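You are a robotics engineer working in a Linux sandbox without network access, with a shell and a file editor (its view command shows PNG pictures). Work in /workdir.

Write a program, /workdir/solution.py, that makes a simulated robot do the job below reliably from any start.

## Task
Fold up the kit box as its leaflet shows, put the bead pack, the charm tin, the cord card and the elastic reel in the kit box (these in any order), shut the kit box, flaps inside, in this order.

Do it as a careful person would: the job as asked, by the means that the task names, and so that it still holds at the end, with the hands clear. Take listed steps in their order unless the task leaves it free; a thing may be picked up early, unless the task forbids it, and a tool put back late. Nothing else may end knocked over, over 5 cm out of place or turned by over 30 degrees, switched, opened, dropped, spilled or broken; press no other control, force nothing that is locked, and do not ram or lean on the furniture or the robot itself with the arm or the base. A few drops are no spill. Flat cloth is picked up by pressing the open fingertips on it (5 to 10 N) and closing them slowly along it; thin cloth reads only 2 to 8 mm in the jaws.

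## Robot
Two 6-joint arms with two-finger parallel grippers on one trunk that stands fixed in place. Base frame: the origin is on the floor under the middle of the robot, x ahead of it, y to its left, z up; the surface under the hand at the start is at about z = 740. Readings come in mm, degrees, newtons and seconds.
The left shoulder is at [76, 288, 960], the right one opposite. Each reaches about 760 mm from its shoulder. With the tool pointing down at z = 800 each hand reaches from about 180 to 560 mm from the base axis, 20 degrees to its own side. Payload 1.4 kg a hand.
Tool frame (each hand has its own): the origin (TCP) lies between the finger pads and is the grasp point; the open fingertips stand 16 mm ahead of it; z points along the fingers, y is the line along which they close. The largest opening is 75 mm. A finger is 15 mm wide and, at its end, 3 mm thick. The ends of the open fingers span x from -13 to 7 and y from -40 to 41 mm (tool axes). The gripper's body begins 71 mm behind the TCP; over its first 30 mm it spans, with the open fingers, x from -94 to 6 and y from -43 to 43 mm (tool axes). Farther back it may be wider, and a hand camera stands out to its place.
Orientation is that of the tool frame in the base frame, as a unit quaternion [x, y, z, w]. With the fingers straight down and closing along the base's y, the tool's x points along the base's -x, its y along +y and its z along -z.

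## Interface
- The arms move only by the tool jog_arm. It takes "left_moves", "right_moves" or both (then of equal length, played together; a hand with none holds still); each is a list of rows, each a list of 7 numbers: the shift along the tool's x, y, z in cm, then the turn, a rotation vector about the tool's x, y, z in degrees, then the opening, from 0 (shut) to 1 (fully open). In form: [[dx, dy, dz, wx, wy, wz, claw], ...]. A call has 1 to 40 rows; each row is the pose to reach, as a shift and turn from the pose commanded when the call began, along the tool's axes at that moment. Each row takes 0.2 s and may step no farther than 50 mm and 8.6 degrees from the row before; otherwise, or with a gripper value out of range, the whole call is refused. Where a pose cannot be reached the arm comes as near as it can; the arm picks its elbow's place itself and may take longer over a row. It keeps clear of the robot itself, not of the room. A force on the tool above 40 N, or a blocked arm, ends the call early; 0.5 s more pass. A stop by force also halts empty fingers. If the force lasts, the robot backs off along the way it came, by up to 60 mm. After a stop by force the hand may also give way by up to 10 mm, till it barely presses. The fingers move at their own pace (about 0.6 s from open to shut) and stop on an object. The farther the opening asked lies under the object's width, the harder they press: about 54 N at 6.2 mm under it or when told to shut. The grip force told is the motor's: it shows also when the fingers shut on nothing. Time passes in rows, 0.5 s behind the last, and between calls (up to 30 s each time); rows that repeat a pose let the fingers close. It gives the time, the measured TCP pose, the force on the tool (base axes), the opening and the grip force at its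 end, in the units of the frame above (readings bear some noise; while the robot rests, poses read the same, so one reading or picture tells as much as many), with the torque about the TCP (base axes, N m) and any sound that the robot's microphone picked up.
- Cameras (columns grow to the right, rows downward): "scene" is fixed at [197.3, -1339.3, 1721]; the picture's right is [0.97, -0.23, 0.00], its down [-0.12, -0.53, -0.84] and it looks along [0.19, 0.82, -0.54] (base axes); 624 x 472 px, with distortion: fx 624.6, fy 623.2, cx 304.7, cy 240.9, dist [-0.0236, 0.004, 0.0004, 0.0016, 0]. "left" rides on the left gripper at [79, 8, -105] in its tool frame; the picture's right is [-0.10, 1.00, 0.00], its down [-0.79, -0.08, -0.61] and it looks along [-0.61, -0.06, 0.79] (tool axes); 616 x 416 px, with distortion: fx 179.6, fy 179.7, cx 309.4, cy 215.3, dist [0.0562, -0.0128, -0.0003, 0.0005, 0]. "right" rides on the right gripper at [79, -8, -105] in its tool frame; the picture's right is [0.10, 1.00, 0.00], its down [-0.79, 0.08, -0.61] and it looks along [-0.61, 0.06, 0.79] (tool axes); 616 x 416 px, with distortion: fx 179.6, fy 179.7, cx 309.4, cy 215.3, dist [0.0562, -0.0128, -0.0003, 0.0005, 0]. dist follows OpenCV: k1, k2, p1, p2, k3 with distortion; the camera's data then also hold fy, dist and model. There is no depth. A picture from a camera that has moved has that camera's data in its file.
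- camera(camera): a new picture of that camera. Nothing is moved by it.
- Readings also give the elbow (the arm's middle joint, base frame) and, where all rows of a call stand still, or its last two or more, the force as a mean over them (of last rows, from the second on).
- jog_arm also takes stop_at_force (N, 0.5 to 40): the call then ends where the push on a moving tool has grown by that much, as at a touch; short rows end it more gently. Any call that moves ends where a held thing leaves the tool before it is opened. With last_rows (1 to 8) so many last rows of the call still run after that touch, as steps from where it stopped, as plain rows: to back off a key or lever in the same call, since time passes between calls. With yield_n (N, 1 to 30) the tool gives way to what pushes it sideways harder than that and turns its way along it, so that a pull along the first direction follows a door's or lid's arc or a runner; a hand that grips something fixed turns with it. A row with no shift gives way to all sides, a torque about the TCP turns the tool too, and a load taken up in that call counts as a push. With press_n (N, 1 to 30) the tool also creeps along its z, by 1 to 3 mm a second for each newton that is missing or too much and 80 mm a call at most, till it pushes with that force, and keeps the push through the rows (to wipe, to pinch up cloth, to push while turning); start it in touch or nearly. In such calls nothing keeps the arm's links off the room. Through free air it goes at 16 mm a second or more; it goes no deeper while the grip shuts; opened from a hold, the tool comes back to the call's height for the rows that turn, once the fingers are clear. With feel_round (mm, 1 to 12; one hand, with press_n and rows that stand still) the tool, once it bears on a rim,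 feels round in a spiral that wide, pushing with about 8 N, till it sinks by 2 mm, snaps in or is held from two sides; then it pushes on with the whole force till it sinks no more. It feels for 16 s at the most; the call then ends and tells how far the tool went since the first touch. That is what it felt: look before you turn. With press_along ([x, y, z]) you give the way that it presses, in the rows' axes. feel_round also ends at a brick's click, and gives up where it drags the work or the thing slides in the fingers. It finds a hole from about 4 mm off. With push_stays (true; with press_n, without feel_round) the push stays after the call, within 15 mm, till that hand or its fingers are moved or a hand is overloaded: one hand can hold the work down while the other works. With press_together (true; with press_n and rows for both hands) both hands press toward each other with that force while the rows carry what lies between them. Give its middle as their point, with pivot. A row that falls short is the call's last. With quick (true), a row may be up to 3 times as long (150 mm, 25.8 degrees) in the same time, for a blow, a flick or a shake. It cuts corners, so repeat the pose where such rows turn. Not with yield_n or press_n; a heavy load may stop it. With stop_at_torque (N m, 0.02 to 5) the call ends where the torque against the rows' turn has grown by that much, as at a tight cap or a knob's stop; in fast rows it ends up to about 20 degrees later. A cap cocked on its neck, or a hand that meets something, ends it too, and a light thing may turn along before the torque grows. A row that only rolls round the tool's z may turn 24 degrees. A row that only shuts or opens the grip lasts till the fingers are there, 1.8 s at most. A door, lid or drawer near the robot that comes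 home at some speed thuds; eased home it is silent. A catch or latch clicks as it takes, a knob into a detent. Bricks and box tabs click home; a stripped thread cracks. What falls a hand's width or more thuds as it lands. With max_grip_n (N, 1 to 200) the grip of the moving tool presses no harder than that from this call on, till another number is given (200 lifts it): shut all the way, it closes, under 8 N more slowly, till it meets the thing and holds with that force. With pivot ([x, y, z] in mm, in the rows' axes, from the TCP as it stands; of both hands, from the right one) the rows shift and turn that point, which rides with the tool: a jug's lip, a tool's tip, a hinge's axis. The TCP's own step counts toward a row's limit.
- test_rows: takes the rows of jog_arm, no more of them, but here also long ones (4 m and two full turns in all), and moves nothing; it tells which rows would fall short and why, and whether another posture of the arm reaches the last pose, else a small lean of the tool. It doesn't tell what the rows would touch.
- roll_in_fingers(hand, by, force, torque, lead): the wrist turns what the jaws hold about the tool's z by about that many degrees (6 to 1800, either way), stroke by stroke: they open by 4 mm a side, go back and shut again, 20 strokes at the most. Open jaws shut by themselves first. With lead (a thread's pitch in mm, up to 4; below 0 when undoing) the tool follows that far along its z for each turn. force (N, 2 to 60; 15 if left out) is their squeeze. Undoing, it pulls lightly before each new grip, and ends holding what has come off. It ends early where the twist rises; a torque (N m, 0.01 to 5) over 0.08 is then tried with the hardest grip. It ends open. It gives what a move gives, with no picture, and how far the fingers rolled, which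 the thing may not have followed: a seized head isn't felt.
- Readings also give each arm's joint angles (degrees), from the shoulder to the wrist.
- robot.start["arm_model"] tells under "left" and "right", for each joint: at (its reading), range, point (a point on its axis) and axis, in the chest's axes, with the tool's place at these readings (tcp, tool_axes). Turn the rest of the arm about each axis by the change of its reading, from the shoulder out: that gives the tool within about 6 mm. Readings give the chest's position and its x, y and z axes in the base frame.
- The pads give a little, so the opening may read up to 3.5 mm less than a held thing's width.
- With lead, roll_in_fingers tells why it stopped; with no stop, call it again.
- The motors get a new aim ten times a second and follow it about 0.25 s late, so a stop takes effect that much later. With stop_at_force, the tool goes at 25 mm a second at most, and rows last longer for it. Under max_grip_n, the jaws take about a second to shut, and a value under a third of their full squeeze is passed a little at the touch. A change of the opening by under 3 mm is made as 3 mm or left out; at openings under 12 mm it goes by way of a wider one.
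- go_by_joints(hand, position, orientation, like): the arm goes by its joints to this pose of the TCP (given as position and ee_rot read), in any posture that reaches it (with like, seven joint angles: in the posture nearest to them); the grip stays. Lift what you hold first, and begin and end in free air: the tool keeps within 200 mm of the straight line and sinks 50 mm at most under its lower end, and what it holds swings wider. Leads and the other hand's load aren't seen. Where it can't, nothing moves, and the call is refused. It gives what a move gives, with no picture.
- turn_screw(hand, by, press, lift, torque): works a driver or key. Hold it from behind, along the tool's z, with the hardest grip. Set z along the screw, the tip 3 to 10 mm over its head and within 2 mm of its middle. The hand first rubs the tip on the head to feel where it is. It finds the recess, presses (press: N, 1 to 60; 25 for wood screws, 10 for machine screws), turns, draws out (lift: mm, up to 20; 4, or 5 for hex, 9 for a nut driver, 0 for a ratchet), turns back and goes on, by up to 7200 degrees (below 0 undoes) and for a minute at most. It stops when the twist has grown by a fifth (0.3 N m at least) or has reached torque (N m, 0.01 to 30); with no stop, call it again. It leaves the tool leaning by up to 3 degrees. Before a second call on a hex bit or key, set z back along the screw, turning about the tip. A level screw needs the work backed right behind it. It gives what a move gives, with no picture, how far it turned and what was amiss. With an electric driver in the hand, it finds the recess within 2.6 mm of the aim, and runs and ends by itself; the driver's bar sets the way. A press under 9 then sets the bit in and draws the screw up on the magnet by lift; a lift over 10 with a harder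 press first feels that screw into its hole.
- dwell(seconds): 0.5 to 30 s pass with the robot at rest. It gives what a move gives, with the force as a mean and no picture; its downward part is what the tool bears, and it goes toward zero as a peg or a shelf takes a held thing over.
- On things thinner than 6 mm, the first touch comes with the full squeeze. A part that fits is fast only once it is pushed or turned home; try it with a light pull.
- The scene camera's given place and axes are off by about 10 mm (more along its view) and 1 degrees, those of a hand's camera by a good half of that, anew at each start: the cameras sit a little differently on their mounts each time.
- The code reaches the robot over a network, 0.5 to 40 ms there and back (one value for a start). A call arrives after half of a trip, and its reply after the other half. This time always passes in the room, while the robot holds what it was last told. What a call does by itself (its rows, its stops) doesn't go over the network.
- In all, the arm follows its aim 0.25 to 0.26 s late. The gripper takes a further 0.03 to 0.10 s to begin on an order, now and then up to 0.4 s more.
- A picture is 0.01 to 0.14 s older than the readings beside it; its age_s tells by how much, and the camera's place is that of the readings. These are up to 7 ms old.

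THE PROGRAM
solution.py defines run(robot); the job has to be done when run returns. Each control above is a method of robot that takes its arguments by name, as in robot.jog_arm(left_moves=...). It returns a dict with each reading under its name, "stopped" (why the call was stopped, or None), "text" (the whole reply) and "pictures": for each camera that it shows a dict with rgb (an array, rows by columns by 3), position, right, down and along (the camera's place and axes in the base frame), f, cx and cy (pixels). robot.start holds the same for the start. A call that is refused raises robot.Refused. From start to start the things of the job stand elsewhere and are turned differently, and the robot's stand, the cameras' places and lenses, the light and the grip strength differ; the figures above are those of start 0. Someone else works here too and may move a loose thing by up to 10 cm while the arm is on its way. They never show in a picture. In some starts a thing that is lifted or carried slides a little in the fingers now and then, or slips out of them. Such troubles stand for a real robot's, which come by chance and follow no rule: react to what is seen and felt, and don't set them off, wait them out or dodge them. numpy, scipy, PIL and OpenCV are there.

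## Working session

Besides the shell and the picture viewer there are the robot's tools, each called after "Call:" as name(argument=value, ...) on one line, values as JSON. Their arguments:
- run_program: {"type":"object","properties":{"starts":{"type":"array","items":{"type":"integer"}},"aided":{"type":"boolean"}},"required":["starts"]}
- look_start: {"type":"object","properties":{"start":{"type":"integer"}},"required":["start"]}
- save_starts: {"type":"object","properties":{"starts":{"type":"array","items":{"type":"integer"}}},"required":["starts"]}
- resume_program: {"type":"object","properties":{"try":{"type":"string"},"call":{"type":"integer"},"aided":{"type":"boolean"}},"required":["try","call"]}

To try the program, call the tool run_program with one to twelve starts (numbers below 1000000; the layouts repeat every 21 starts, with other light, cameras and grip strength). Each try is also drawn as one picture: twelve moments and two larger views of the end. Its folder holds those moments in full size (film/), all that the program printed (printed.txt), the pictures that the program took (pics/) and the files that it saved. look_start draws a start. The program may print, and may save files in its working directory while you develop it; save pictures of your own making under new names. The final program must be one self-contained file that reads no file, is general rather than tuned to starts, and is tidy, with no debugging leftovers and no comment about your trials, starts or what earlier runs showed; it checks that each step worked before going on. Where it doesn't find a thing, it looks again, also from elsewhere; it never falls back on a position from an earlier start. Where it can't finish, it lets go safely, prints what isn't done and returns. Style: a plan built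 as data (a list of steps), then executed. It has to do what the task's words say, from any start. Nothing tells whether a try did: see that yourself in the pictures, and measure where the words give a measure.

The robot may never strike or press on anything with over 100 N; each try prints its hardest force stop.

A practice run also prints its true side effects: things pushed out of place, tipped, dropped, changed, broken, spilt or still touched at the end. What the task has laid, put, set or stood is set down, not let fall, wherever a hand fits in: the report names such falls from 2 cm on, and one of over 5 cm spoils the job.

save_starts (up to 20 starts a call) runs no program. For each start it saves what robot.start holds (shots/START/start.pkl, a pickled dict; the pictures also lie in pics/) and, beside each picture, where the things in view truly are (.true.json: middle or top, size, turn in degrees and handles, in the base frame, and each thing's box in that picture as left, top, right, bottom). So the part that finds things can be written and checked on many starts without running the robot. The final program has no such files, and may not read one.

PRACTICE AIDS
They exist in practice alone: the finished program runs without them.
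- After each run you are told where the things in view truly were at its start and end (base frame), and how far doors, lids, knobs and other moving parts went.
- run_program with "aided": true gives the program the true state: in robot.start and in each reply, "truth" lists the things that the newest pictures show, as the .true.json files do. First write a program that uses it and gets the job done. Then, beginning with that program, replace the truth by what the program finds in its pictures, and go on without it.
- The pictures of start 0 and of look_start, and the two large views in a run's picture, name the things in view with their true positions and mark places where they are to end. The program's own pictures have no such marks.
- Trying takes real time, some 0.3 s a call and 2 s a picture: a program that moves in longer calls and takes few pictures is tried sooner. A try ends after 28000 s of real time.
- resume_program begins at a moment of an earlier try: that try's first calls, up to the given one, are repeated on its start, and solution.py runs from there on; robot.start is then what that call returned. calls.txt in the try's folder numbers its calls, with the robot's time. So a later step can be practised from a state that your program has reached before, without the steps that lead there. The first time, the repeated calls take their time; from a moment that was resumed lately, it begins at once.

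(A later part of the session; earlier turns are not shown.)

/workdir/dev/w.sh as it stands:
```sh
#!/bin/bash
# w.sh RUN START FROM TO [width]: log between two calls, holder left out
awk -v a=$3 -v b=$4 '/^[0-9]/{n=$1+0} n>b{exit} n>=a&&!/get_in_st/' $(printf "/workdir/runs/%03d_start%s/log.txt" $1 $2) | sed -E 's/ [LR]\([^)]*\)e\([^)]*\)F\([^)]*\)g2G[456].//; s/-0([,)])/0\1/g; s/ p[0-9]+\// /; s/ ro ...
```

```bash
cd /workdir && cat dev/wrap.py
```

```text
# ================================================================ development wrapper
import pickle, sys, time, traceback
np.set_printoptions(precision=0, suppress=True, linewidth=200)
LOG = open("log.txt", "w", buffering=1)
LEADS = []
SHORT = {"left side": "LS", "right side": "RS", "left front ear": "lfe", "right front ear": "rfe", "left back ear": "lbe",
         "right back ear": "rbe", "front wall": "fw", "wall top": "wt", "inner wall": "iw", "back wall": "bw", "lid": "lid",
         "lid flap": "flap", "flap": "flap", "left lid wing": "lw", "right lid wing": "rw", "left wing": "lw", "right wing": "rw"}


def log(*a):
    print(*a, file=LOG)


def vec(v):
    return ",".join(f"{x:.0f}" for x in np.asarray(v, float) + 0.0).replace("-0,", "0,")


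class Spy:
    def __init__(s, robot):
        s.robot, s.start, s.Refused, s.n, s.job = robot, robot.start, robot.Refused, 0, None
        s.things, s.ang, s.shown, s.ref, s.clock = {}, {}, {}, None, 0
        s.see(robot.start)

    def see(s, r):
        for t in r.get("truth", []):
            s.things[t["name"]] = t
            if "now" in t and t["name"][8:] in SHORT:
                s.ang[SHORT[t["name"][8:]]] = t["now"]

    def truebox(s):
        t = s.things.get("kit box")
        return t and pose(turn(Z, t["yaw"]), t["centre"])

    def __getattr__(s, name):
        def call(**k):
            r = getattr(s.robot, name)(**k)
            s.n += 1
            s.see(r)
            s.clock = r.get("clock", s.clock)
            if name != "camera":
                s.note(name, k, r)
                if "leant" in r["text"] and s.n > getattr(s.__class__, "leant", 0) + 15:
                    s.__class__.leant = s.n
                    for c in ("scene", "left", "right"):
                        s.robot.camera(camera=c); s.n += 1
                    log(f"   pics@{s.n}", vec(r["left_joint angles"]), vec(r["right_joint angles"]))
            return r
        return call

    def note(s, name, k, r):
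        a = s.job.arms
        st = [f for f in traceback.extract_stack() if f.name not in ("call", "note", "send", "run", "go", "braced", "attempt", "spied", "<lambda>")]
        who = "/".join(f.name[:9] + (str(f.lineno) if f.name == "perform" else "") for f in st[-2:])
        old, a.reply = a.reply, r
        txt = ""
        for h in HANDS:
            if h + "_moves" in k or norm(a.arm[h].push) > 0:
                e = a.tip(h) - tip_of(a.aim(h))
                txt += f" {h[0].upper()}({vec(a.tip(h))})e({vec(e)})" + (f"F({vec(a.push(h))})" if norm(a.arm[h].push) > 0.1 else "") + (f"g{a.gap(h):.0f}" if a.gap(h) > 1 else "") + (f"G{r[h + '_grasp_force']:.0f}" if a.gap(h) > 1 and r[h + "_grasp_force"] > 1 else "")
                if norm(np.array(r[h + "_wrist_force"])) > 32: txt += f"W{norm(np.array(r[h + '_wrist_force'])):.0f}"
        for h in HANDS:
            if h + "_moves" in k:
                st = r["stopped"] if r["stopped"] and f"({h} hand)" in r["stopped"] and "left the" not in r["stopped"] else None
                rows = k[h + "_moves"]
                row = rows[min(int(st.split("row ")[1].split()[0]), len(rows)) - 1] if st and "row " in st else rows[-1]
                C = a.arm[h].sent @ pose(turn(unit(row[3:6]), norm(np.array(row[3:6]))), 10 * np.array(row[:3]))
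                for rep in ([old, r] if st else [r]):
                    Mz = read_tool(rep, h); dq = joints_for(h, C) - joints_for(h, Mz); D = inverse(Mz) @ C
                    rec = [h, bool(st), len(rows), dq, norm(D[:3, 3]), norm(rotation_vector(D[:3, :3])), rep[h + "_wrist_force"], joints_for(h, Mz), s.n, st]
                    if st or norm(D[:3, 3]) > 40: LEADS.append(rec)
                    if st: txt += f" lead[{len(rows)}]({vec(dq)};{rec[4]:.0f};{rec[5]:.0f})"
        d = hands_apart(a.pose("left"), a.pose("right"))
        a.reply = old
        if d < 8:
            txt += f" CLOSE{d:.0f}"
        for n, v in s.ang.items():
            if abs(v - s.shown.get(n, 0)) > 1.5:
                txt += f" {n}={v:.0f}"
                s.shown[n] = v
        for n in ("beige goods board", *GOODS):
            if n in s.things:
                c = np.array(s.things[n]["centre"][:2]); was = s.shown.setdefault(n, c)
                if norm(c - was) > 4 and (n == "beige goods board" or not any(a.laden(h) for h in HANDS)):
                    txt += f" MOVED {n[-5:]}({vec(c - was)})"; s.shown[n] = c
        B = s.truebox()
        if B is not None and s.ref is not None:
            D = inverse(a.frame) @ s.ref @ B
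            dy = bearing(*D[:2, 0])
            if norm(D[:3, 3]) > 2.5 or abs(dy) > 1.5 or s.things["kit box"].get("tilt", 0) > 1:
                txt += f" box({vec(D[:3, 3])};{dy:.0f};t{s.things['kit box'].get('tilt', 0):.0f})"
        extra = [l for l in r["text"].split("\n") if l and not l.startswith(("left_", "right_", "chest", "clock", "left joints", "right joints", "stops so far"))]
        log(f"{s.n} {who.replace('spied_att/', '').replace('perform', 'p')}{txt}", *(["!!", " ".join(extra).replace("out of reach, approached as far as the arm can","OOR")[:260]] if extra else []))


def plain(job, spy, index):
    arms = {k: v for k, v in job.arms.__dict__.items() if k not in ("robot", "tracker", "arm", "reply")}
    return pickle.dumps(dict(tracker=job.tracker.__dict__, table=job.table.__dict__, arms=arms, arm={h: a.__dict__ for h, a in job.arms.arm.items()},
                             reply={k: v for k, v in job.arms.reply.items() if k not in ("pictures", "arm_model")},
                             job={k: v for k, v in job.__dict__.items() if k not in ("tracker", "arms", "table", "planner")},
                             spy={k: v for k, v in spy.__dict__.items() if k not in ("robot", "start", "Refused", "job")}, index=index))


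def restored(spy, state):
    S = pickle.loads(state)
    def make(cls, d):
        o = cls.__new__(cls); o.__dict__.update(d); return o
    job = make(Job, S["job"])
    job.tracker, job.table = make(Tracker, S["tracker"]), make(Table, S["table"])
    job.arms = make(Arms, {**S["arms"], "robot": spy, "tracker": job.tracker, "reply": S["reply"], "arm": {h: make(Arm, d) for h, d in S["arm"].items()}})
    job.planner = Planner(job.tracker, job.table)
    spy.__dict__.update(S["spy"])
    return job, S["index"]


def after(cls, name, then):
    inner = getattr(cls, name)
    def spied(self, *a, **k):
        r = inner(self, *a, **k)
        then(self, r, *a, **k)
        return r
    setattr(cls, name, spied)


real_run = run


def run(robot):
    spy, states, t0 = Spy(robot), {}, time.time()

    def snap(job, step):
        states[spy.n] = plain(job, spy, PLAN.index(step))
        pickle.dump(states, open("state.pkl", "wb"))
        pickle.dump(LEADS, open("leads.pkl", "wb"))

    def looked(job, ok, pictures, *a, **k):
        t, B, txt = job.tracker, spy.truebox(), ""
        if ok and B is not None:
            if spy.ref is not None:
                D = inverse(job.arms.frame) @ spy.ref @ B
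                txt = f"off({vec(D[:3, 3])};{bearing(*D[:2, 0]):.1f})"
            spy.ref = job.arms.frame @ inverse(B)
        log(f"   look@{spy.n} {'ok' if ok else 'BAD'} n{len(pictures)} fit{vec(t.last_fit)} place({vec(t.place)}) {txt}")

    def measured(job, angles, *scans):
        log("   measured", " ".join(f"{SHORT[n]}={v:.0f}" + (f"({spy.ang[SHORT[n]]:.0f})" if SHORT[n] in spy.ang else "") for n, v in angles.items() if abs(v) > 3 or abs(spy.ang.get(SHORT[n], 0)) > 3))

    def scanned(job, r, ranges, **k):
        log("   scanned", " ".join(f"{SHORT[n]}={r[n]:.0f}({spy.ang.get(SHORT[n], -99):.0f})" for n in ranges))

    after(Job, "measure", scanned)

    def ready(job, team, steps):
        log(f"   team@{spy.n}", [(p.hand[0], [a if isinstance(a, str) else np.round(a).astype(int).tolist() for a in p.stroke.args]) for p in team], f"margin {job.planner.choose([team])[1]:.0f}")
        snap(job, steps[0])

    def spotted(job, place, name, *a, **k):
        t = spy.things.get(name)
        log(f"   spot {name}", vec(job.table.goods[name]) if place else None, f"true {vec([*apply(spy.ref, t['centre'])[:2], t['yaw'] + bearing(*spy.ref[:2, 0])])}" if t and spy.ref is not None else "")

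    after(Job, "take_in", looked); after(Job, "make_ready", ready); after(Job, "spot", spotted)
    after(Planner, "leg", lambda p, r, grips, path: log("   slide", vec(r[1][0]), "->", vec(r[1][-1]), "of", vec(path[-1]), [q.stroke.args for q in r[0]]))
    inner_attempt, inner_init, inner_failed = attempt, Job.__init__, Failed.__init__

    def spied_attempt(job, steps):
        log(f"== {PLAN.index(steps[0])} {steps[0].title} @{spy.n} {spy.clock:.0f}s real {time.time() - t0:.0f}s")
        snap(job, steps[0])
        if PLAN.index(steps[0]) >= STOP:
            raise KeyboardInterrupt
        return inner_attempt(job, steps)

    def init(job, robot):
        spy.job = job
        if STATE:
            other, index = restored(spy, STATE)
            job.__dict__.update(other.__dict__)
            job.survey = lambda: None
            global SKIP
            SKIP = index
        else:
            inner_init(job, robot)

    def failed(e, *a):
        inner_failed(e, *a)
        log("   FAILED", *a)

    Job.__init__, Failed.__init__ = init, failed
    globals()["attempt"] = lambda job, steps: PLAN.index(steps[0]) < SKIP or (job.__dict__.pop("survey", 0), spied_attempt(job, steps))
    globals()["print"] = lambda *a, file=None, _p=__builtins__["print"] if isinstance(__builtins__, dict) else __builtins__.print: _p(*a, file=file) if file else _p(str(a[0])[:110])
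    try:
        real_run(spy)
    except KeyboardInterrupt:
        pass
    except Exception:
        log(traceback.format_exc())
        print(traceback.format_exc()[-400:])
    pickle.dump(LEADS, open("leads.pkl", "wb"))
    log(f"== end @{spy.n} {spy.clock:.0f}s real {time.time() - t0:.0f}s", spy.ang)


SKIP = 0
```

```bash
cd /workdir && sed -n '583,645p' runs/079_start140/log.txt | cut -c1-230; echo; sed -n '/== 15/,$p' runs/079_start141/log.txt | grep -v get_in_st | cut -c1-200 | head -60
```

```text
== 15 shut the box @558 842s real 3963s
   team@558 [('l', [15, 1]), ('r', [20, -1])] margin 11
559 approach/rise R(37,20,201)e(2,2,8)g54
560 approach/travel L(0,241,192)e(0,1,-1) R(-1,-44,195)e(-1,1,2)
   look@562 ok n2 fit28,153 place(401,27,-23) off(1,-3,0;-1.3)
563 p2139 L(1,227,81)e(1,2,3) R(1,-45,51)e(1,0,-1)
564 p2140 R(-4,-45,42)e(-4,0,-1)F(0,1,-8) wt=82 iw=97
565 p2141 L(-1,155,51)e(-1,0,-2) R(-4,-45,42)e(-4,0,-1)F(0,1,-8)
566 p2142/follow L(0,122,86)e(0,-5,3)F(0,-1,1) R(-4,-45,42)e(-4,0,-1)F(0,1,-8) bw=53
567 p2142/follow L(0,98,99)e(0,-1,1)F(0,-1,1) R(-4,-45,43)e(-4,0,-0)F(0,1,-8) bw=66 lid=4
568 p2142/follow L(0,71,104)e(0,1,0)F(0,-1,0) R(-4,-45,43)e(-4,0,-0)F(0,1,-8) bw=80 lid=5
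569 p2142/follow L(1,50,102)e(1,1,-1)F(0,-2,-0) R(-4,-44,42)e(-4,1,-1)F(0,1,-8) bw=91 lid=7
570 p2142/follow L(1,42,95)e(1,7,-2)F(0,-2,-1) R(-4,-45,42)e(-4,0,-1)F(0,1,-8) lid=16
571 p2142/follow L(1,27,90)e(1,0,-1)F(0,-4,-2) R(-4,-44,43)e(-4,1,-0)F(0,2,-8) lid=33
572 p2142/follow L(1,18,84)e(1,3,4)F(0,-3,-3) R(-4,-45,42)e(-4,0,-1)F(0,2,-8) lid=44
573 p2142/follow L(2,17,84)e(2,7,11)F(0,-4,-5) R(-4,-44,42)e(-4,1,-1)F(0,2,-8) lbe=95 rbe=95
574 p2142/follow L(2,17,85)e(2,6,12)F(0,-5,-6) R(-5,-44,43)e(-5,1,-0)F(0,2,-8) lbe=100 rbe=100
575 p2142/follow L(2,17,85)e(2,6,12)F(0,-5,-6) R(-4,-44,42)e(-4,1,-1)F(0,2,-8) lbe=102 rbe=102
576 p2143 L(3,12,84)e(3,2,12)F(0,-1,-2) R(1,-45,50)e(1,0,2) MOVED  pack(-2,-6) MOVED  card(-2,-6) MOVED m tin(-1,-7) MOVED  reel(-1,-7) box(1,-7,0;-0;t0)
577 p2144/steer L(3,11,83)e(3,1,11)F(0,-1,-5) R(-1,-49,52)e(-1,-2,-2)F(0,0,-0) box(1,-7,0;-0;t0)
578 p2144/steer L(3,11,84)e(3,1,11)F(0,-2,-7) R(-1,-48,55)e(-1,-1,1)F(0,1,0) box(1,-7,0;-0;t0)
579 p2145 L(3,12,84)e(3,2,12)F(0,-2,-7) R(1,-95,59)e(1,3,-0)F(0,1,0) box(1,-7,0;-0;t0)
580 p2146/steer L(4,11,84)e(4,3,17)F(0,-2,-10) R(1,-93,57)e(1,1,-2)F(0,0,0) box(1,-7,0;-0;t0)
581 p2146/steer L(4,11,85)e(4,3,17)F(-1,-3,-14) R(1,-92,58)e(1,2,-1)F(0,0,0) lbe=104 box(1,-7,0;-0;t0)
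582 p2148/steer L(4,10,85)e(4,2,17)F(-1,-3,-14) R(0,-77,59)e(0,1,-0)F(0,0,1) rbe=105 box(1,-7,0;-0;t0)
583 p2148/steer L(4,10,85)e(4,2,17)F(-1,-4,-14) R(0,-76,54)e(0,-4,-2)F(0,0,1) flap=63 box(1,-7,0;-0;t0)
584 p2148/steer L(4,10,85)e(4,2,17)F(-1,-4,-14) R(0,-76,49)e(0,-10,-4)F(0,0,1) flap=73 box(1,-7,0;-0;t0)
585 p2148/steer L(4,10,85)e(4,2,17)F(-1,-4,-14) R(1,-75,47)e(1,-15,-4)F(0,1,2) flap=78 box(1,-7,0;-0;t0)
586 p2148/steer L(3,10,84)e(3,2,16)F(-1,-5,-14) R(2,-71,48)e(2,-16,-2)F(0,3,3) flap=87 box(1,-7,0;-0;t0)
587 p2150/steer L(4,10,85)e(4,2,17)F(-2,-5,-14) R(1,-44,54)e(1,6,3)F(0,5,3) flap=125 box(1,-7,0;-0;t0)
588 p2155/steer L(7,13,90)e(7,7,26)F(-2,-5,-14) R(-1,-53,51)e(-1,-2,-0)F(0,4,2) lead[2](0,-1,-1,-6,-2,2;39;8) lead[2](1,-1,-1,-8,-3,2;48;10) flap=116 rbe=103 box(1,-7,0;-1;t0) !! stopped in row 2 (right hand): the arm was blocked 
589 steer/get_in_st L(8,14,91)e(8,8,26)F(-2,-5,-14) R(-1,-53,51)e(-1,-2,0)F(0,3,2) lbe=98 rbe=98 box(1,-7,0;-1;t0)
590 steer/get_in_st L(8,15,91)e(8,8,26)F(-2,-5,-14) R(-2,-56,50)e(-2,-5,-1)F(0,3,2) lbe=96 flap=112 rbe=96 box(1,-7,0;-1;t0)
591 p2155/steer L(5,10,85)e(5,3,21)F(-2,-5,-14) R(-2,-47,53)e(-2,4,2)F(0,3,2) flap=122 box(1,-7,0;-1;t0)
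592 p2155/steer L(4,9,85)e(4,4,24)F(-2,-6,-14) R(-2,-46,53)e(-2,5,2)F(0,3,2) lbe=100 rbe=100 box(1,-8,0;-1;t0)
593 p2155/steer L(5,9,85)e(5,4,28)F(-2,-7,-14) R(-2,-46,52)e(-2,5,1)F(0,2,1) lbe=104 flap=124 rbe=104 box(1,-8,0;-1;t0)
594 p2155/steer L(4,8,85)e(4,4,28)F(-2,-8,-14) R(-1,-47,52)e(-1,4,1)F(0,2,1) lbe=108 rbe=108 box(1,-8,0;-1;t0)
595 p2155/steer L(4,4,85)e(4,0,28)F(-2,-8,-14) R(-1,-53,49)e(-1,-2,-2)F(0,1,1) MOVED  pack(-2,-4) MOVED  card(-3,-6) MOVED m tin(-1,-5) MOVED  reel(-3,-7) box(2,-12,0;-1;t0)
596 p2155/steer L(4,4,85)e(4,0,28)F(-3,-8,-14) R(-2,-53,50)e(-2,-2,-1)F(0,2,1) box(2,-12,0;-1;t0)
597 p2158 L(0,-11,84)e(0,-16,28)F(-3,-8,-14) R(-2,-84,55)e(-2,-4,-1) flap=96 MOVED  pack(-8,-13) MOVED  card(-9,-14) MOVED m tin(-8,-12) MOVED  reel(-8,-14) box(-1,-28,0;-2;t0)
598 p2159 L(2,-10,83)e(2,-14,33)F(0,-2,-4) box(-1,-29,0;-2;t0)
599 p2160/steer L(4,-2,78)e(4,-6,30)F(0,1,-11) lbe=102 flap=94 rbe=102 box(-1,-29,0;-2;t0)
600 p2160/steer L(6,7,68)e(6,4,21)F(0,2,-14) lbe=96 rbe=96 box(-1,-29,0;-2;t0)
601 p2160/steer L(6,10,65)e(6,7,18)F(0,1,-14) box(-1,-29,0;-2;t0)
602 p2161/ease L(8,13,67)e(2,2,2) lbe=90 lid=33 flap=79 rbe=91 MOVED  pack(-1,-5) MOVED  card(-1,-6) MOVED m tin(0,-5) MOVED  reel(-1,-6) box(0,-34,0;-3;t0)
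603 review/rise L(8,15,100)e(1,3,-4) R(-2,-85,103)e(-1,0,-0) bw=64 lid=26 flap=72 MOVED  pack(-14,-25) MOVED  card(-15,-27) MOVED m tin(-13,-26) MOVED  reel(-13,-28) box(-2,-64,0;-5;t0)
   look@605 BAD n2 fit1,88 place(401,27,-23) 
   look@605 BAD n2 fit40,75 place(401,27,-23) 
   look@605 BAD n2 fit8,55 place(401,27,-23) 
   look@605 BAD n2 fit8,160 place(401,27,-23) 
   look@605 BAD n2 fit4,117 place(401,27,-23) 
606 view/rise L(9,17,101)e(1,2,-2) lw=79 box(-2,-64,0;-5;t0)
607 view/travel L(-99,180,161)e(0,1,1)g75 R(39,-196,160)e(-1,0,-0)g75 lid=24 box(-2,-64,0;-5;t0)
   look@609 BAD n2 fit4,70 place(401,27,-23) 
   look@609 ok n2 fit88,99 place(374,-42,-28) off(-6,9,0;0.3)
610 view/rise L(-125,243,218)e(-1,1,0)g75 R(47,-120,218)e(0,-1,1)g75
611 view/travel L(-26,248,217)e(0,-1,-0)g75 R(57,30,225)e(0,-2,-2)g75 bw=50
   look@613 ok n2 fit36,43 place(375,-41,-28) off(0,-1,0;-0.2)
614 look/travel L(-3,84,215)e(-1,-1,-3) R(-2,-13,218)e(1,-1,0)
   scanned bw=66(50) lid=0(24)
   FAILED the lid stands open
615 let_go L(-3,83,211)e(0,-1,-4) R(-1,-14,218)e(1,-1,0)
616 let_go/rise L(-4,83,217)e(-1,0,-1)

== 15 shut the box @462 738s real 3125s
   team@462 [('l', [15, 1]), ('r', [20, -1])] margin 11
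463 approach/rise R(37,18,194)e(1,0,4)g54
464 approach/travel L(-1,241,190)e(-1,1,0) R(1,-45,190)e(1,0,-0)
   look@466 ok n2 fit50,71 place(370,153,-12) off(1,0,0;-0.4)
467 p2139 L(-1,226,78)e(-1,0,1) R(1,-45,51)e(1,0,-1)
468 p2140 R(1,-43,46)e(1,2,3)F(0,1,-8)
469 p2141 L(-1,156,51)e(-1,0,-0) R(1,-43,46)e(1,2,3)F(0,1,-8)
470 p2142/follow L(0,122,88)e(0,-6,6)F(0,-1,1) R(1,-43,46)e(1,2,3)F(0,1,-8) bw=57
471 p2142/follow L(0,99,95)e(0,2,-4)F(0,-1,-0) R(2,-43,46)e(2,2,3)F(0,0,-8) bw=70 iw=97 lid=4
472 p2142/follow L(0,73,105)e(0,-2,1)F(0,-1,1) R(1,-43,46)e(1,2,3)F(0,1,-8) bw=85 lid=5
473 p2142/follow L(2,55,104)e(2,4,0)F(0,-1,0) R(1,-43,46)e(1,2,3)F(0,1,-8) bw=91 lid=12
474 p2142/follow L(1,39,100)e(1,0,-0)F(0,-3,-1) R(0,-42,46)e(0,3,3)F(0,1,-8) lid=27
475 p2142/follow L(1,27,92)e(1,0,-0)F(0,-3,-1) R(0,-42,46)e(0,3,3)F(0,1,-8) lid=41
476 p2142/follow L(1,16,81)e(1,1,1)F(0,-2,-2) R(1,-43,46)e(1,2,3)F(0,1,-8) lid=54
477 p2142/follow L(1,10,70)e(1,0,-3)F(0,-2,-3) R(0,-42,46)e(0,3,3)F(0,1,-8) lid=66
478 p2143 L(1,10,70)e(1,0,-3)F(0,-1,-2) R(2,-45,45)e(2,0,-3) flap=45
479 p2144/steer L(1,10,70)e(1,0,-3)F(0,-1,-2) R(-1,-49,51)e(-1,-2,-3)F(0,0,0) flap=40
480 p2144/steer L(1,10,70)e(1,0,-2)F(0,-1,-1) R(-1,-49,52)e(-1,-2,-2)F(0,1,1)
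481 p2145 L(1,9,70)e(1,0,-3)F(0,-1,-1) R(1,-91,64)e(1,7,5)F(0,1,1)
482 p2146/steer L(1,6,69)e(1,-1,2)F(0,-1,-0) R(-1,-97,55)e(-1,-3,-4)F(0,0,-1)
483 p2146/steer L(1,6,68)e(1,-2,1)F(0,-1,-1) R(1,-92,57)e(1,2,-2)F(0,0,0) lid=68
484 p2148/steer L(1,7,68)e(1,-1,-0)F(0,0,-1) R(0,-79,61)e(0,-1,2)F(0,0,1)
485 p2148/steer L(1,7,68)e(1,-1,-0)F(0,0,-1) R(0,-77,55)e(0,-5,-1)F(0,0,0) flap=48
486 p2148/steer L(1,8,68)e(1,0,-1)F(0,0,-1) R(0,-74,50)e(0,-8,-3)F(0,1,1) lid=70 flap=56
487 p2148/steer L(0,8,67)e(0,0,-1)F(0,0,-1) R(0,-71,45)e(0,-11,-6)F(0,2,1) bw=88 flap=64
488 p2148/steer L(1,11,69)e(1,2,0)F(0,0,-0) R(0,-65,45)e(0,-10,-5)F(0,3,2) bw=86 lid=72 flap=72
489 p2150/steer L(1,13,71)e(1,5,3)F(0,0,-0) R(0,-59,47)e(0,-9,-4)F(0,4,3) flap=81
490 p2150/steer L(1,12,73)e(1,4,4)F(0,-2,-1) R(0,-57,48)e(0,-7,-3)F(0,5,4) lid=68 flap=86
491 p2150/steer L(2,12,73)e(2,4,5)F(0,-3,-3) R(1,-56,49)e(1,-6,-2)F(0,5,4) flap=88
492 p2150/steer L(2,12,74)e(2,4,5)F(0,-4,-4) R(1,-56,49)e(1,-6,-2)F(0,5,4)
493 p2150/steer L(2,12,74)e(2,4,5)F(0,-4,-6) R(1,-56,49)e(1,-6,-2)F(0,5,4) lid=67
494 p2150/steer L(2,11,74)e(2,2,6)F(-1,-5,-8) R(1,-56,49)e(1,-6,-2)F(0,5,4) bw=89 lid=64 flap=92
495 p2155/steer L(4,9,73)e(4,2,9)F(-1,-6,-9) R(-2,-70,43)e(-2,-19,-8)F(0,5,4) lead[2](1,-3,-1,-11,-3,2;75;15) lead[2](1,-3,-2,-13,-4,2;89;18) lid=69 flap=71 !! stopped in row 2 (right hand): the arm w
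498 p2155/steer L(3,8,70)e(3,1,6)F(-1,-6,-9) R(-3,-69,42)e(-3,-18,-9)F(0,4,3) bw=87 lid=72
499 p2155/steer L(3,7,64)e(3,2,3)F(-1,-6,-11) R(-3,-78,39)e(-3,-27,-12)F(0,4,3) bw=85 lid=79 flap=42
500 p2158 L(-9,-5,51)e(-9,-10,-9)F(-1,-6,-11) R(-1,-80,57)e(-1,0,1) bw=91 lid=86 flap=28 MOVED  pack(-8,-1) MOVED  card(-8,-2) MOVED m tin(-7,-2) MOVED  reel(-8,-2) box(-7,-4,0;0;t0)
501 p2159 L(-9,-4,51)e(-9,-8,1)F(0,-2,-4) box(-7,-4,0;0;t0)
502 p2160/steer L(-8,-3,50)e(-8,-6,3)F(0,0,-4) box(-7,-4,0;0;t0)
503 p2160/steer L(-8,-2,51)e(-8,-5,4)F(1,1,-5) box(-7,-4,0;0;t0)
504 p2160/steer L(-8,-2,50)e(-8,-5,3)F(1,3,-7) flap=26 box(-7,-4,0;0;t0)
505 p2161/ease L(-9,-5,52)e(-1,-3,2) flap=35 box(-7,-4,0;0;t0)
506 review/rise L(-10,-6,104)e(0,-1,0) R(-1,-82,103)e(-1,-1,-0) bw=74 lid=63 flap=40 MOVED  pack(-3,-14) MOVED  card(-3,-16) MOVED m tin(-3,-14) MOVED  reel(-2,-16) box(-7,-19,0;-1;t0)
   look@508 BAD n2 fit28,65 place(370,153,-12) 
   look@508 ok n2 fit46,52 place(356,137,-13) off(3,-1,0;0.4)
   scanned bw=90(74) lid=44(63)
   FAILED the lid stands open
509 let_go L(0,12,104)e(1,0,1) R(10,-65,103)e(0,-1,-0)
510 let_go/rise L(-2,11,186)e(-2,-1,1) R(11,-66,185)e(1,-1,0) bw=52 lid=50
   look@514 ok n2 fit39,40 place(358,137,-13) off(-1,-1,0;-0.1)
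   scanned bw=54(52) lid=48(50)
   team@514 [('l', [28, 1]), ('r', [10, -1])] margin 10
515 approach/rise L(-4,11,209)e(-1,-1,1) R(10,-67,208)e(1,0,-0)
516 approach/travel L(0,176,208)e(0,-1,-1) R(1,-45,207)e(1,0,-1)
   look@518 ok n2 fit44,67 place(360,138,-14) off(-2,-2,0;0.2)
519 p2139 L(-1,163,122)e(-1,1,-1) R(-2,-46,50)e(-2,-1,-2)
520 p2140 R(-1,-45,45)e(-1,0,2)F(0,1,-9)
521 p2141 L(0,92,99)e(0,0,1) R(-2,-45,45)e(-2,0,2)F(0,1,-9)
522 p2142/follow L(-3,48,98)e(-3,-5,2)F(0,-2,0) R(-2,-44,45)e(-2,1,2)F(0,1,-9) bw=66 lid=55
523 p2142/follow L(-2,25,88)e(-2,1,-0)F(0,-1,-1) R(-1,-45,45)e(-1,0,2)F(0,0,-9) bw=75 lid=63
```

```bash
cd /workdir && for s in 126 128 133 135 137; do echo "--- $s"; sed -n '/== 15/,$p' runs/079_start$s/log.txt | grep -v "get_in_st\|p2139\|p2140\|p2141\|approach" | awk '/p2142/{l=$0; next} {if(l){print l; l=""} print}' | sed -E 's/ MOVED [^)]*\)//g; s/\/steer//; s/-0([,)])/0\1/g' | cut -c1-135 | awk '/review/{print; exit} {print}'; done
```

```text
--- 126
== 15 shut the box @455 706s real 3000s
   team@455 [('l', [15, 1]), ('r', [20, -1])] margin 11
   look@459 ok n2 fit78,100 place(386,126,1) off(0,-2,0;0.1)
469 p2142/follow L(-1,12,75)e(-1,-2,-4)F(0,-3,-3) R(2,-45,44)e(2,0,1)F(0,1,-10) lid=59
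470 p2143 L(-1,9,71)e(-1,-1,-1)F(0,-1,-2) R(0,-44,48)e(0,1,0) lid=64
471 p2144 L(-1,10,71)e(-1,0,-1)F(0,-1,-2) R(-1,-49,51)e(-1,-2,-3)F(0,0,0) flap=51
472 p2144 L(-1,10,71)e(-1,0,-1)F(0,-1,-2) R(-1,-50,52)e(-1,-3,-2)F(0,0,0)
473 p2145 L(-1,10,71)e(-1,0,-2)F(0,-1,-2) R(2,-95,61)e(2,3,2)F(0,0,0)
474 p2146 L(-1,8,67)e(-1,0,0)F(0,-1,-1) R(-1,-95,58)e(-1,-1,-1)F(0,0,0) lid=68
475 p2146 L(-1,8,67)e(-1,0,-1)F(0,-1,-1) R(0,-94,59)e(0,0,0)F(0,0,0)
476 p2148 L(-1,8,67)e(-1,0,-2)F(0,-1,-1) R(0,-77,59)e(0,1,0)F(0,0,0)
477 p2148 L(-1,8,67)e(-1,0,-1)F(0,-1,-1) R(0,-76,56)e(0,-4,0) flap=55
478 p2148 L(-1,8,67)e(-1,0,-1)F(0,-1,0) R(0,-72,51)e(0,-6,-2)F(0,1,0) flap=65
479 p2148 L(-1,8,68)e(-1,0,-1)F(0,-1,0) R(-1,-68,48)e(-1,-8,-3)F(0,1,1) flap=74
480 p2148 L(-1,8,68)e(-1,0,0)F(0,-1,0) R(-1,-64,47)e(-1,-9,-3)F(0,2,1) flap=82
481 p2150 L(1,9,71)e(1,0,3)F(0,-1,0) R(0,-57,50)e(0,-7,-1)F(0,3,2) lid=65 flap=94
482 p2150 L(2,10,72)e(2,2,4)F(0,-1,0) R(0,-53,51)e(0,-3,0)F(0,4,2) flap=100
483 p2155 L(1,9,72)e(1,2,7)F(0,-1,-1) R(1,-52,51)e(1,-1,0)F(0,5,2) flap=101
484 p2155 L(2,7,69)e(2,2,9)F(0,-2,-3) R(-1,-51,51)e(-1,0,0)F(0,5,2) flap=105
485 p2155 L(2,6,63)e(2,1,5)F(0,-2,-6) R(-1,-50,51)e(-1,1,0)F(0,5,2) lid=73 flap=109
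486 p2158 L(2,5,55)e(2,0,-2)F(0,-2,-6) R(-1,-80,54)e(-1,0,-2) bw=88 lid=84 flap=93
487 p2159 L(-1,3,46)e(-1,0,-4)F(0,-2,-4) lid=94 flap=86
488 p2160 L(-1,3,45)e(-1,-1,-2)F(0,-2,-3)
489 p2160 L(-1,3,46)e(-1,-1,-2)F(0,-2,-2)
490 p2160 L(-1,3,45)e(-1,-1,-2)F(0,-2,-2)
491 p2161/ease L(-1,3,45)e(0,0,0)
492 review/rise L(2,2,105)e(3,-1,2) R(-1,-80,105)e(0,0,1)
--- 128
== 15 shut the box @507 780s real 3303s
   team@507 [('l', [15, 1]), ('r', [10, -1])] margin 10
   look@511 ok n2 fit111,131 place(347,160,-8) off(-1,0,0;-0.1)
522 p2142/follow L(1,10,70)e(1,0,-3)F(0,-3,-4) R(-2,-44,45)e(-2,1,2)F(0,1,-9) lid=66
523 p2143 L(0,10,69)e(0,0,-3)F(0,-1,-2) R(-2,-46,45)e(-2,-1,-3) flap=57
524 p2144 L(0,10,70)e(0,0,-3)F(0,-1,-2) R(-2,-50,51)e(-2,-3,-3)F(0,0,0) flap=46
525 p2144 L(0,9,70)e(0,-1,-2)F(0,-1,-1) R(-3,-50,51)e(-3,-3,-3)F(0,2,1)
526 p2145 L(0,9,70)e(0,-1,-2)F(0,-1,-1) R(4,-84,66)e(4,14,7)F(0,2,1)
527 p2146 L(0,6,68)e(0,-2,0)F(0,-1,0) R(-1,-98,54)e(-1,-4,-5)F(0,0,-1) lid=68
528 p2146 L(0,7,67)e(0,-1,0)F(0,0,0) R(0,-94,57)e(0,0,-2)F(0,0,0)
529 p2148 L(0,6,67)e(0,-2,-1) R(2,-79,60)e(2,-1,1)F(0,0,1) flap=52
530 p2148 L(1,7,67)e(1,-1,-1)F(0,0,1) R(2,-76,57)e(2,-4,1)F(0,0,0) flap=60
531 p2148 L(1,8,68)e(1,0,-1)F(0,1,1) R(2,-72,52)e(2,-6,-1)F(0,1,0) flap=70
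532 p2148 L(1,8,68)e(1,0,-1)F(0,1,1) R(2,-68,49)e(2,-8,-2)F(0,1,0) flap=78
533 p2148 L(1,8,69)e(1,0,0)F(0,1,1) R(2,-59,48)e(2,-4,-2)F(0,2,1) flap=92
534 p2150 L(1,8,69)e(1,0,1)F(0,1,1) R(2,-57,48)e(2,-7,-3)F(0,3,1) bw=89 flap=97
535 p2150 L(1,10,71)e(1,2,3)F(0,1,1) R(2,-51,51)e(2,-1,0)F(0,4,2) lid=66 flap=104
536 p2155 L(1,10,71)e(1,3,7)F(0,0,0) R(2,-50,51)e(2,1,0)F(0,4,2) flap=106
537 p2155 L(1,7,66)e(1,1,5)F(0,-1,-2) R(-1,-50,50)e(-1,1,-1)F(-1,4,2) lid=71 flap=111
538 p2155 L(1,7,58)e(1,2,1)F(0,-1,-4) R(-2,-52,50)e(-2,-1,-1)F(-1,4,2) bw=87 lid=81 flap=105
539 p2158 L(1,7,55)e(1,2,-2)F(0,-1,-4) R(1,-83,52)e(1,-3,-4) lid=86 flap=91
540 p2159 L(0,3,47)e(0,-1,-3)F(0,-2,-4) bw=90 lid=91 flap=89
541 p2160 L(0,2,46)e(0,-1,-1)F(0,-2,-3) rbe=93 box(0,-3,0;0;t0)
542 p2160 L(0,2,46)e(0,-1,-1)F(0,-2,-3) box(0,-3,0;0;t0)
543 p2160 L(0,2,45)e(0,-1,-2)F(0,-1,-2) box(0,-3,0;0;t0)
544 p2161/ease L(0,2,45)e(0,0,0) box(0,-3,0;0;t0)
545 review/rise L(0,2,106)e(0,0,3) R(2,-85,103)e(1,-2,0) bw=87 rbe=89 lid=93 flap=87 box(-1,-3,0;0;t0)
--- 133
== 15 shut the box @467 732s real 3367s
   team@467 [('l', [15, 1]), ('r', [20, -1])] margin 11
   look@471 ok n2 fit75,95 place(455,147,-7) off(3,0,0;-0.3)
482 p2142/follow L(1,9,71)e(1,-1,-2)F(0,-2,-3) R(-2,-44,47)e(-2,1,4)F(0,1,-8) lid=66
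483 p2143 L(1,9,71)e(1,-1,-1)F(0,-1,-2) R(-2,-45,46)e(-2,0,-2)
484 p2144 L(1,9,71)e(1,-1,-1)F(0,-1,-2) R(-2,-49,48)e(-2,-2,-6)F(0,0,0) flap=53
485 p2144 L(1,9,71)e(1,-1,-2)F(0,-1,-2) R(-3,-49,49)e(-3,-2,-5)F(0,1,1)
486 p2145 L(1,9,71)e(1,-1,-2)F(0,-1,-2) R(4,-91,64)e(4,7,5)F(0,1,1) flap=46
487 p2146 L(1,8,68)e(1,0,1)F(0,0,-1) R(0,-96,57)e(0,-2,-2)F(0,0,0) lid=69
488 p2146 L(1,8,67)e(1,0,0)F(0,0,-2) R(2,-94,59)e(2,0,0)F(0,0,0)
489 p2148 L(1,7,67)e(1,-1,-1)F(0,0,-2) R(0,-77,58)e(0,1,-1)F(0,0,0)
490 p2148 L(1,8,67)e(1,0,-1)F(0,0,-1) R(0,-74,55)e(0,-2,-1)F(0,0,0) flap=52
491 p2148 L(1,8,67)e(1,-1,-1)F(0,0,-1) R(0,-72,51)e(0,-6,-2)F(0,0,0) flap=60
492 p2148 L(1,8,68)e(1,0,0)F(0,0,-1) R(0,-67,48)e(0,-7,-3)F(0,1,1) flap=70
493 p2148 L(1,9,68)e(1,0,0)F(0,0,-1) R(0,-64,46)e(0,-9,-4)F(0,2,1) flap=77
494 p2150 L(1,10,70)e(1,2,2)F(0,0,-1) R(1,-57,46)e(1,-7,-5)F(0,3,2) flap=89
495 p2150 L(1,10,72)e(1,2,3)F(0,0,-1) R(1,-52,47)e(1,-2,-4)F(0,4,3) lid=67 flap=97
496 p2155 L(1,10,72)e(1,3,8)F(0,-1,-2) R(1,-51,47)e(1,0,-4)F(0,4,3) flap=99
497 p2155 L(2,9,72)e(2,4,12)F(0,-1,-4) R(1,-51,47)e(1,0,-4)F(0,4,4) flap=101
498 p2155 L(2,8,60)e(2,3,3)F(-1,-2,-7) R(0,-49,49)e(0,2,-2)F(0,4,4) bw=87 lid=82 flap=103
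499 p2158 L(-3,3,49)e(-3,-2,-9)F(-1,-2,-7) R(-1,-84,50)e(-1,-4,-6) lid=92 flap=87 box(-5,-3,0;0;t0)
500 p2159 L(-3,1,45)e(-3,-2,-5)F(0,-2,-4) bw=89 box(-5,-4,0;0;t0)
501 p2160 L(-3,1,45)e(-3,-2,-2)F(0,-2,-3) rbe=92 box(-5,-4,0;0;t0)
502 p2160 L(-3,1,45)e(-3,-2,-2)F(0,-1,-2) box(-5,-4,0;0;t0)
503 p2160 L(-3,2,45)e(-3,-2,-3)F(0,-1,-2) box(-5,-4,0;0;t0)
504 p2161/ease L(-4,1,44)e(-1,-1,0) box(-5,-4,0;0;t0)
505 review/rise L(-2,0,104)e(2,0,1) R(-1,-86,100)e(1,-2,-3) bw=87 rbe=90 lid=96 flap=84 box(-5,-4,0;0;t0)
--- 135
== 15 shut the box @519 792s real 4075s
   team@519 [('l', [15, 1]), ('r', [20, -1])] margin 11
   look@523 ok n2 fit65,83 place(428,-3,-5) off(1,-2,0;0.1)
534 p2142/follow L(0,10,73)e(0,-1,-1)F(0,-1,-2) R(-3,-43,46)e(-3,2,3)F(0,1,-11) lid=64
535 p2143 L(-1,9,72)e(-1,-1,0)F(0,-1,-2) R(-3,-44,48)e(-3,1,0)
536 p2144 L(0,9,72)e(0,-1,0)F(0,-1,-2) R(-1,-48,51)e(-1,-1,-3)F(0,0,0) flap=52
537 p2144 L(0,9,72)e(0,-1,0)F(0,-1,-2) R(-1,-48,51)e(-1,-1,-3)F(0,0,0)
538 p2145 L(0,9,71)e(0,-1,-1)F(0,-1,-2) R(2,-98,58)e(2,0,-1)F(0,0,0)
539 p2146 L(0,7,66)e(0,-1,-2)F(0,-1,-2) R(2,-93,59)e(2,1,0)F(0,0,1) lid=72
540 p2146 L(0,7,65)e(0,-1,-2)F(0,-1,-2) R(1,-94,59)e(1,0,0)F(0,0,1)
541 p2148 L(0,7,65)e(0,-1,-3)F(0,0,-2) R(1,-78,61)e(1,0,2)F(0,0,1)
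542 p2148 L(0,7,66)e(0,-1,-3)F(0,0,-1) R(0,-75,55)e(0,-3,-1)F(0,0,0) flap=60
543 p2148 L(0,7,66)e(0,-1,-3)F(0,0,0) R(-1,-71,51)e(-1,-5,-2)F(0,0,1) flap=68
544 p2148 L(1,8,67)e(1,0,-1)F(0,0,0) R(0,-63,49)e(0,-3,-2)F(0,1,1) flap=82
545 p2148 L(1,8,67)e(1,0,-1)F(0,0,0) R(0,-60,48)e(0,-5,-2)F(0,2,2) flap=88
546 p2150 L(3,10,70)e(3,2,2)F(0,0,0) R(1,-51,51)e(1,-1,0)F(0,2,2) bw=87 flap=100
547 p2155 L(3,10,70)e(3,3,5)F(0,0,0) R(2,-51,51)e(2,0,0)F(0,2,2)
548 p2155 L(2,8,70)e(2,3,9)F(0,-1,-1) R(2,-51,52)e(2,0,1)F(0,2,2) bw=90 lid=68 flap=103
549 p2155 L(3,6,65)e(3,1,8)F(0,-1,-3) R(1,-52,50)e(1,-1,-1)F(0,3,2) lid=73
550 p2155 L(2,6,58)e(2,2,1)F(0,-1,-4) R(0,-52,50)e(0,-1,-1)F(0,3,2) bw=87 lid=85 flap=91
551 p2158 L(2,6,57)e(2,2,1)F(0,-1,-4) R(-4,-80,55)e(-4,0,-1)
552 p2159 L(0,4,48)e(0,0,-3)F(0,-2,-4) lid=94 flap=86
553 p2160 L(0,3,46)e(0,0,-1)F(0,-2,-4) bw=89 rbe=92
554 p2160 L(0,3,46)e(0,0,-1)F(0,-2,-3)
555 p2160 L(0,3,46)e(0,0,-1)F(0,-2,-3)
556 p2161/ease L(0,2,46)e(0,0,0)
557 review/rise L(0,1,102)e(0,-2,-1) R(-4,-81,105)e(0,0,2) bw=87 rbe=89
--- 137
== 15 shut the box @500 807s real 3900s
   team@500 [('l', [15, 1]), ('r', [20, -1])] margin 11
   look@504 ok n2 fit67,81 place(362,198,-7) off(-2,0,0;0.1)
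515 p2142/follow L(2,10,72)e(2,0,-1)F(0,-2,-3) R(1,-43,47)e(1,2,4)F(0,1,-8) lid=66 box(1,3,0;0;t0)
516 p2143 L(2,10,72)e(2,0,-1)F(0,-1,-2) R(0,-44,47)e(0,1,-1) box(1,3,0;0;t0)
517 p2144 L(1,10,72)e(1,0,-1)F(0,-1,-2) R(-1,-49,51)e(-1,-2,-3)F(0,0,0) flap=54 box(1,3,0;0;t0)
518 p2144 L(1,10,72)e(1,0,-1)F(0,-1,-2) R(-1,-49,51)e(-1,-2,-3)F(0,0,0) box(1,3,0;0;t0)
519 p2145 L(1,9,71)e(1,-1,-1)F(0,-1,-2) R(1,-98,61)e(1,0,2)F(0,0,0) box(1,3,0;0;t0)
520 p2146 L(1,7,67)e(1,-1,0)F(0,-1,-2) R(1,-93,59)e(1,1,0)F(0,0,0) lid=70
521 p2146 L(1,7,66)e(1,-1,-1)F(0,-1,-2) R(1,-93,59)e(1,1,0)F(0,0,0)
522 p2148 L(0,7,67)e(0,-1,-2)F(0,-1,-1) R(0,-80,56)e(0,-2,-3)F(0,0,0)
523 p2148 L(0,7,67)e(0,-1,-2)F(0,0,-1) R(1,-75,56)e(1,-3,0)F(0,0,1) flap=57
524 p2148 L(0,7,67)e(0,-1,-2)F(0,0,0) R(1,-72,52)e(1,-6,-1)F(0,1,1) flap=65
525 p2148 L(0,8,68)e(0,0,-1)F(0,0,0) R(1,-67,50)e(1,-7,-1)F(0,1,1) flap=75
526 p2148 L(0,8,68)e(0,0,-1)F(0,0,1) R(1,-64,48)e(1,-9,-2)F(0,2,1) flap=80
527 p2150 L(1,9,70)e(1,1,1)F(0,0,1) R(1,-55,48)e(1,-5,-3)F(0,3,1) flap=96
528 p2150 L(1,9,70)e(1,1,1)F(0,0,0) R(1,-53,49)e(1,-3,-2)F(0,4,2) bw=89 flap=98
529 p2150 L(1,9,70)e(1,1,2)F(0,0,0) R(1,-51,49)e(1,-1,-2)F(0,4,2) lid=68 flap=102
530 p2155 L(1,9,70)e(1,2,6)F(0,0,-1) R(1,-49,49)e(1,2,-2)F(0,4,2) flap=105
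531 p2155 L(1,7,62)e(1,1,2)F(0,-1,-3) R(-1,-49,48)e(-1,2,-3)F(0,4,3) lid=76 flap=107
532 p2158 L(1,6,62)e(1,1,1)F(0,-1,-3) R(-1,-82,51)e(-1,-2,-5) flap=96
533 p2159 L(-1,2,47)e(-1,-1,-3)F(0,-2,-4) lid=91 flap=89
534 p2160 L(-1,2,45)e(-1,-2,-2)F(0,-2,-3) lid=93 flap=87
535 p2160 L(-1,2,45)e(-1,-2,-2)F(0,-1,-2)
536 p2160 L(-1,1,45)e(-1,-2,-2)F(0,-1,-1)
537 p2161/ease L(-1,1,45)e(0,0,0)
538 review/rise L(2,1,104)e(3,0,1) R(-1,-84,100)e(0,-2,-3) bw=87 flap=85
```

```bash
cd /workdir && bash dev/w.sh 79 140 366 400 150; for s in 126 128 133 135 136 137 141; do echo "-- $s"; grep -h "scanned [lr]w=\|scanned flap" runs/079_start$s/log.txt | tr -d '\n' | sed 's/   scanned//g'; echo; done
```

```text
367 approach/rise L(-2,228,101)e(-1,0,-1)g75
368 approach/travel L(-95,180,103)e(-1,0,1)g75 R(-132,-416,197)e(-3,-1,1)g30
   look@369 ok n1 fit178,203 place(464,115,0) off(1,-1,0;0.5)
370 stroke L(-98,180,8)e(-4,0,-1)g75
371 stroke L(-100,179,0)e(-6,-1,-1)F(0,0,-2)g75
372 stroke L(-99,178,0)e(-5,-2,-1)F(0,0,-21)g75
373 stroke/grip L(-92,179,1)e(-1,-1,-1)F(3,0,-21)g62G8
374 stroke/grip L(-92,178,1)e(-1,-2,-1)F(3,0,-21)g61G11
375 stroke/grip L(-91,179,9)e(-2,-1,-2)F(3,0,-21)g59G8 lw=28
376 stroke/grip L(-87,180,15)e(-4,0,-2)F(3,0,-20)g53 lw=54
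377 stroke L(-88,179,16)e(-8,-1,1)F(0,0,-8)g52 lw=24
378 stroke L(-98,179,22)e(-9,-1,2)F(0,0,-4)g75
379 p1742 L(-93,180,88)e(0,0,0)g75
   look@381 ok n2 fit85,143 place(464,115,0) off(-1,0,0;0.8)
382 view/rise L(-94,180,103)e(-2,0,0)g75
383 view/travel L(-85,117,159)e(-1,2,-1)g75 R(-103,-284,159)e(-1,1,-1)g74
   look@385 ok n2 fit89,134 place(462,114,0) off(1,1,0;-0.3)
386 look/travel L(-91,181,103)e(0,-1,0)g75 R(-129,-416,197)e(-2,-1,0)g30
   scanned lw=21(24)
387 stroke L(-92,179,9)e(0,-1,-2)g75
388 stroke L(-96,179,1)e(-4,-1,-1)F(0,0,-2)g75
389 stroke L(-94,180,2)e(-2,0,-1)F(0,0,-21)g75
390 stroke/grip L(-86,180,2)e(2,0,-1)F(3,0,-21)g62G14
391 stroke/grip L(-87,180,2)e(2,0,-1)F(3,0,-21)g61G12
392 stroke/grip L(-85,180,8)e(0,0,-2)F(3,0,-21)g55G10 lw=50
393 stroke/grip L(-81,181,13)e(-5,1,-1)F(3,0,-20)g42G4 lw=79
394 stroke L(-70,181,7)e(-11,1,1)F(3,0,-21)g13 lw=142
395 stroke/wait L(-70,181,7)e(-11,1,1)F(3,0,-21)g13
396 stroke L(-72,180,8)e(-12,0,2)F(0,0,-8)g14G3 lw=140
397 stroke L(-99,179,22)e(-12,-1,2)F(0,0,-4)g75 lw=85
398 p1742 L(-93,182,89)e(1,2,1)g75
   look@400 ok n2 fit82,142 place(466,115,0) off(-1,-2,0;-0.4)
   scanned lw=90(85)
== 9 fold up the right wing @400 603s real 2750s
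   slide 466,115,-0 -> 496,-5,75 of 496,-5,75 [('left', 90, 10, 30)]
-- 126
 flap=24(24) flap=57(56) lw=27(26) lw=99(96) rw=27(27) rw=99(98)
-- 128
 flap=24(26) flap=60(60) lw=21(25) lw=99(99) rw=21(25) rw=99(98)
-- 133
 flap=24(26) flap=60(58) lw=30(28) lw=102(97) rw=24(27) rw=99(99)
-- 135
 flap=24(25) flap=60(60) lw=27(28) lw=96(97) rw=24(25) rw=102(99)
-- 136
 flap=18(16) flap=45(44) lw=12(6) lw=30(29) lw=96(97) rw=12(11) rw=30(32) rw=99(97)
-- 137
 flap=21(25) flap=60(60) lw=18(24) lw=42(43) lw=99(98) rw=24(26) rw=99(97)
-- 141
 flap=18(16) flap=48(47) lw=24(25) lw=99(98) rw=12(11) rw=33(35) rw=96(96)
```

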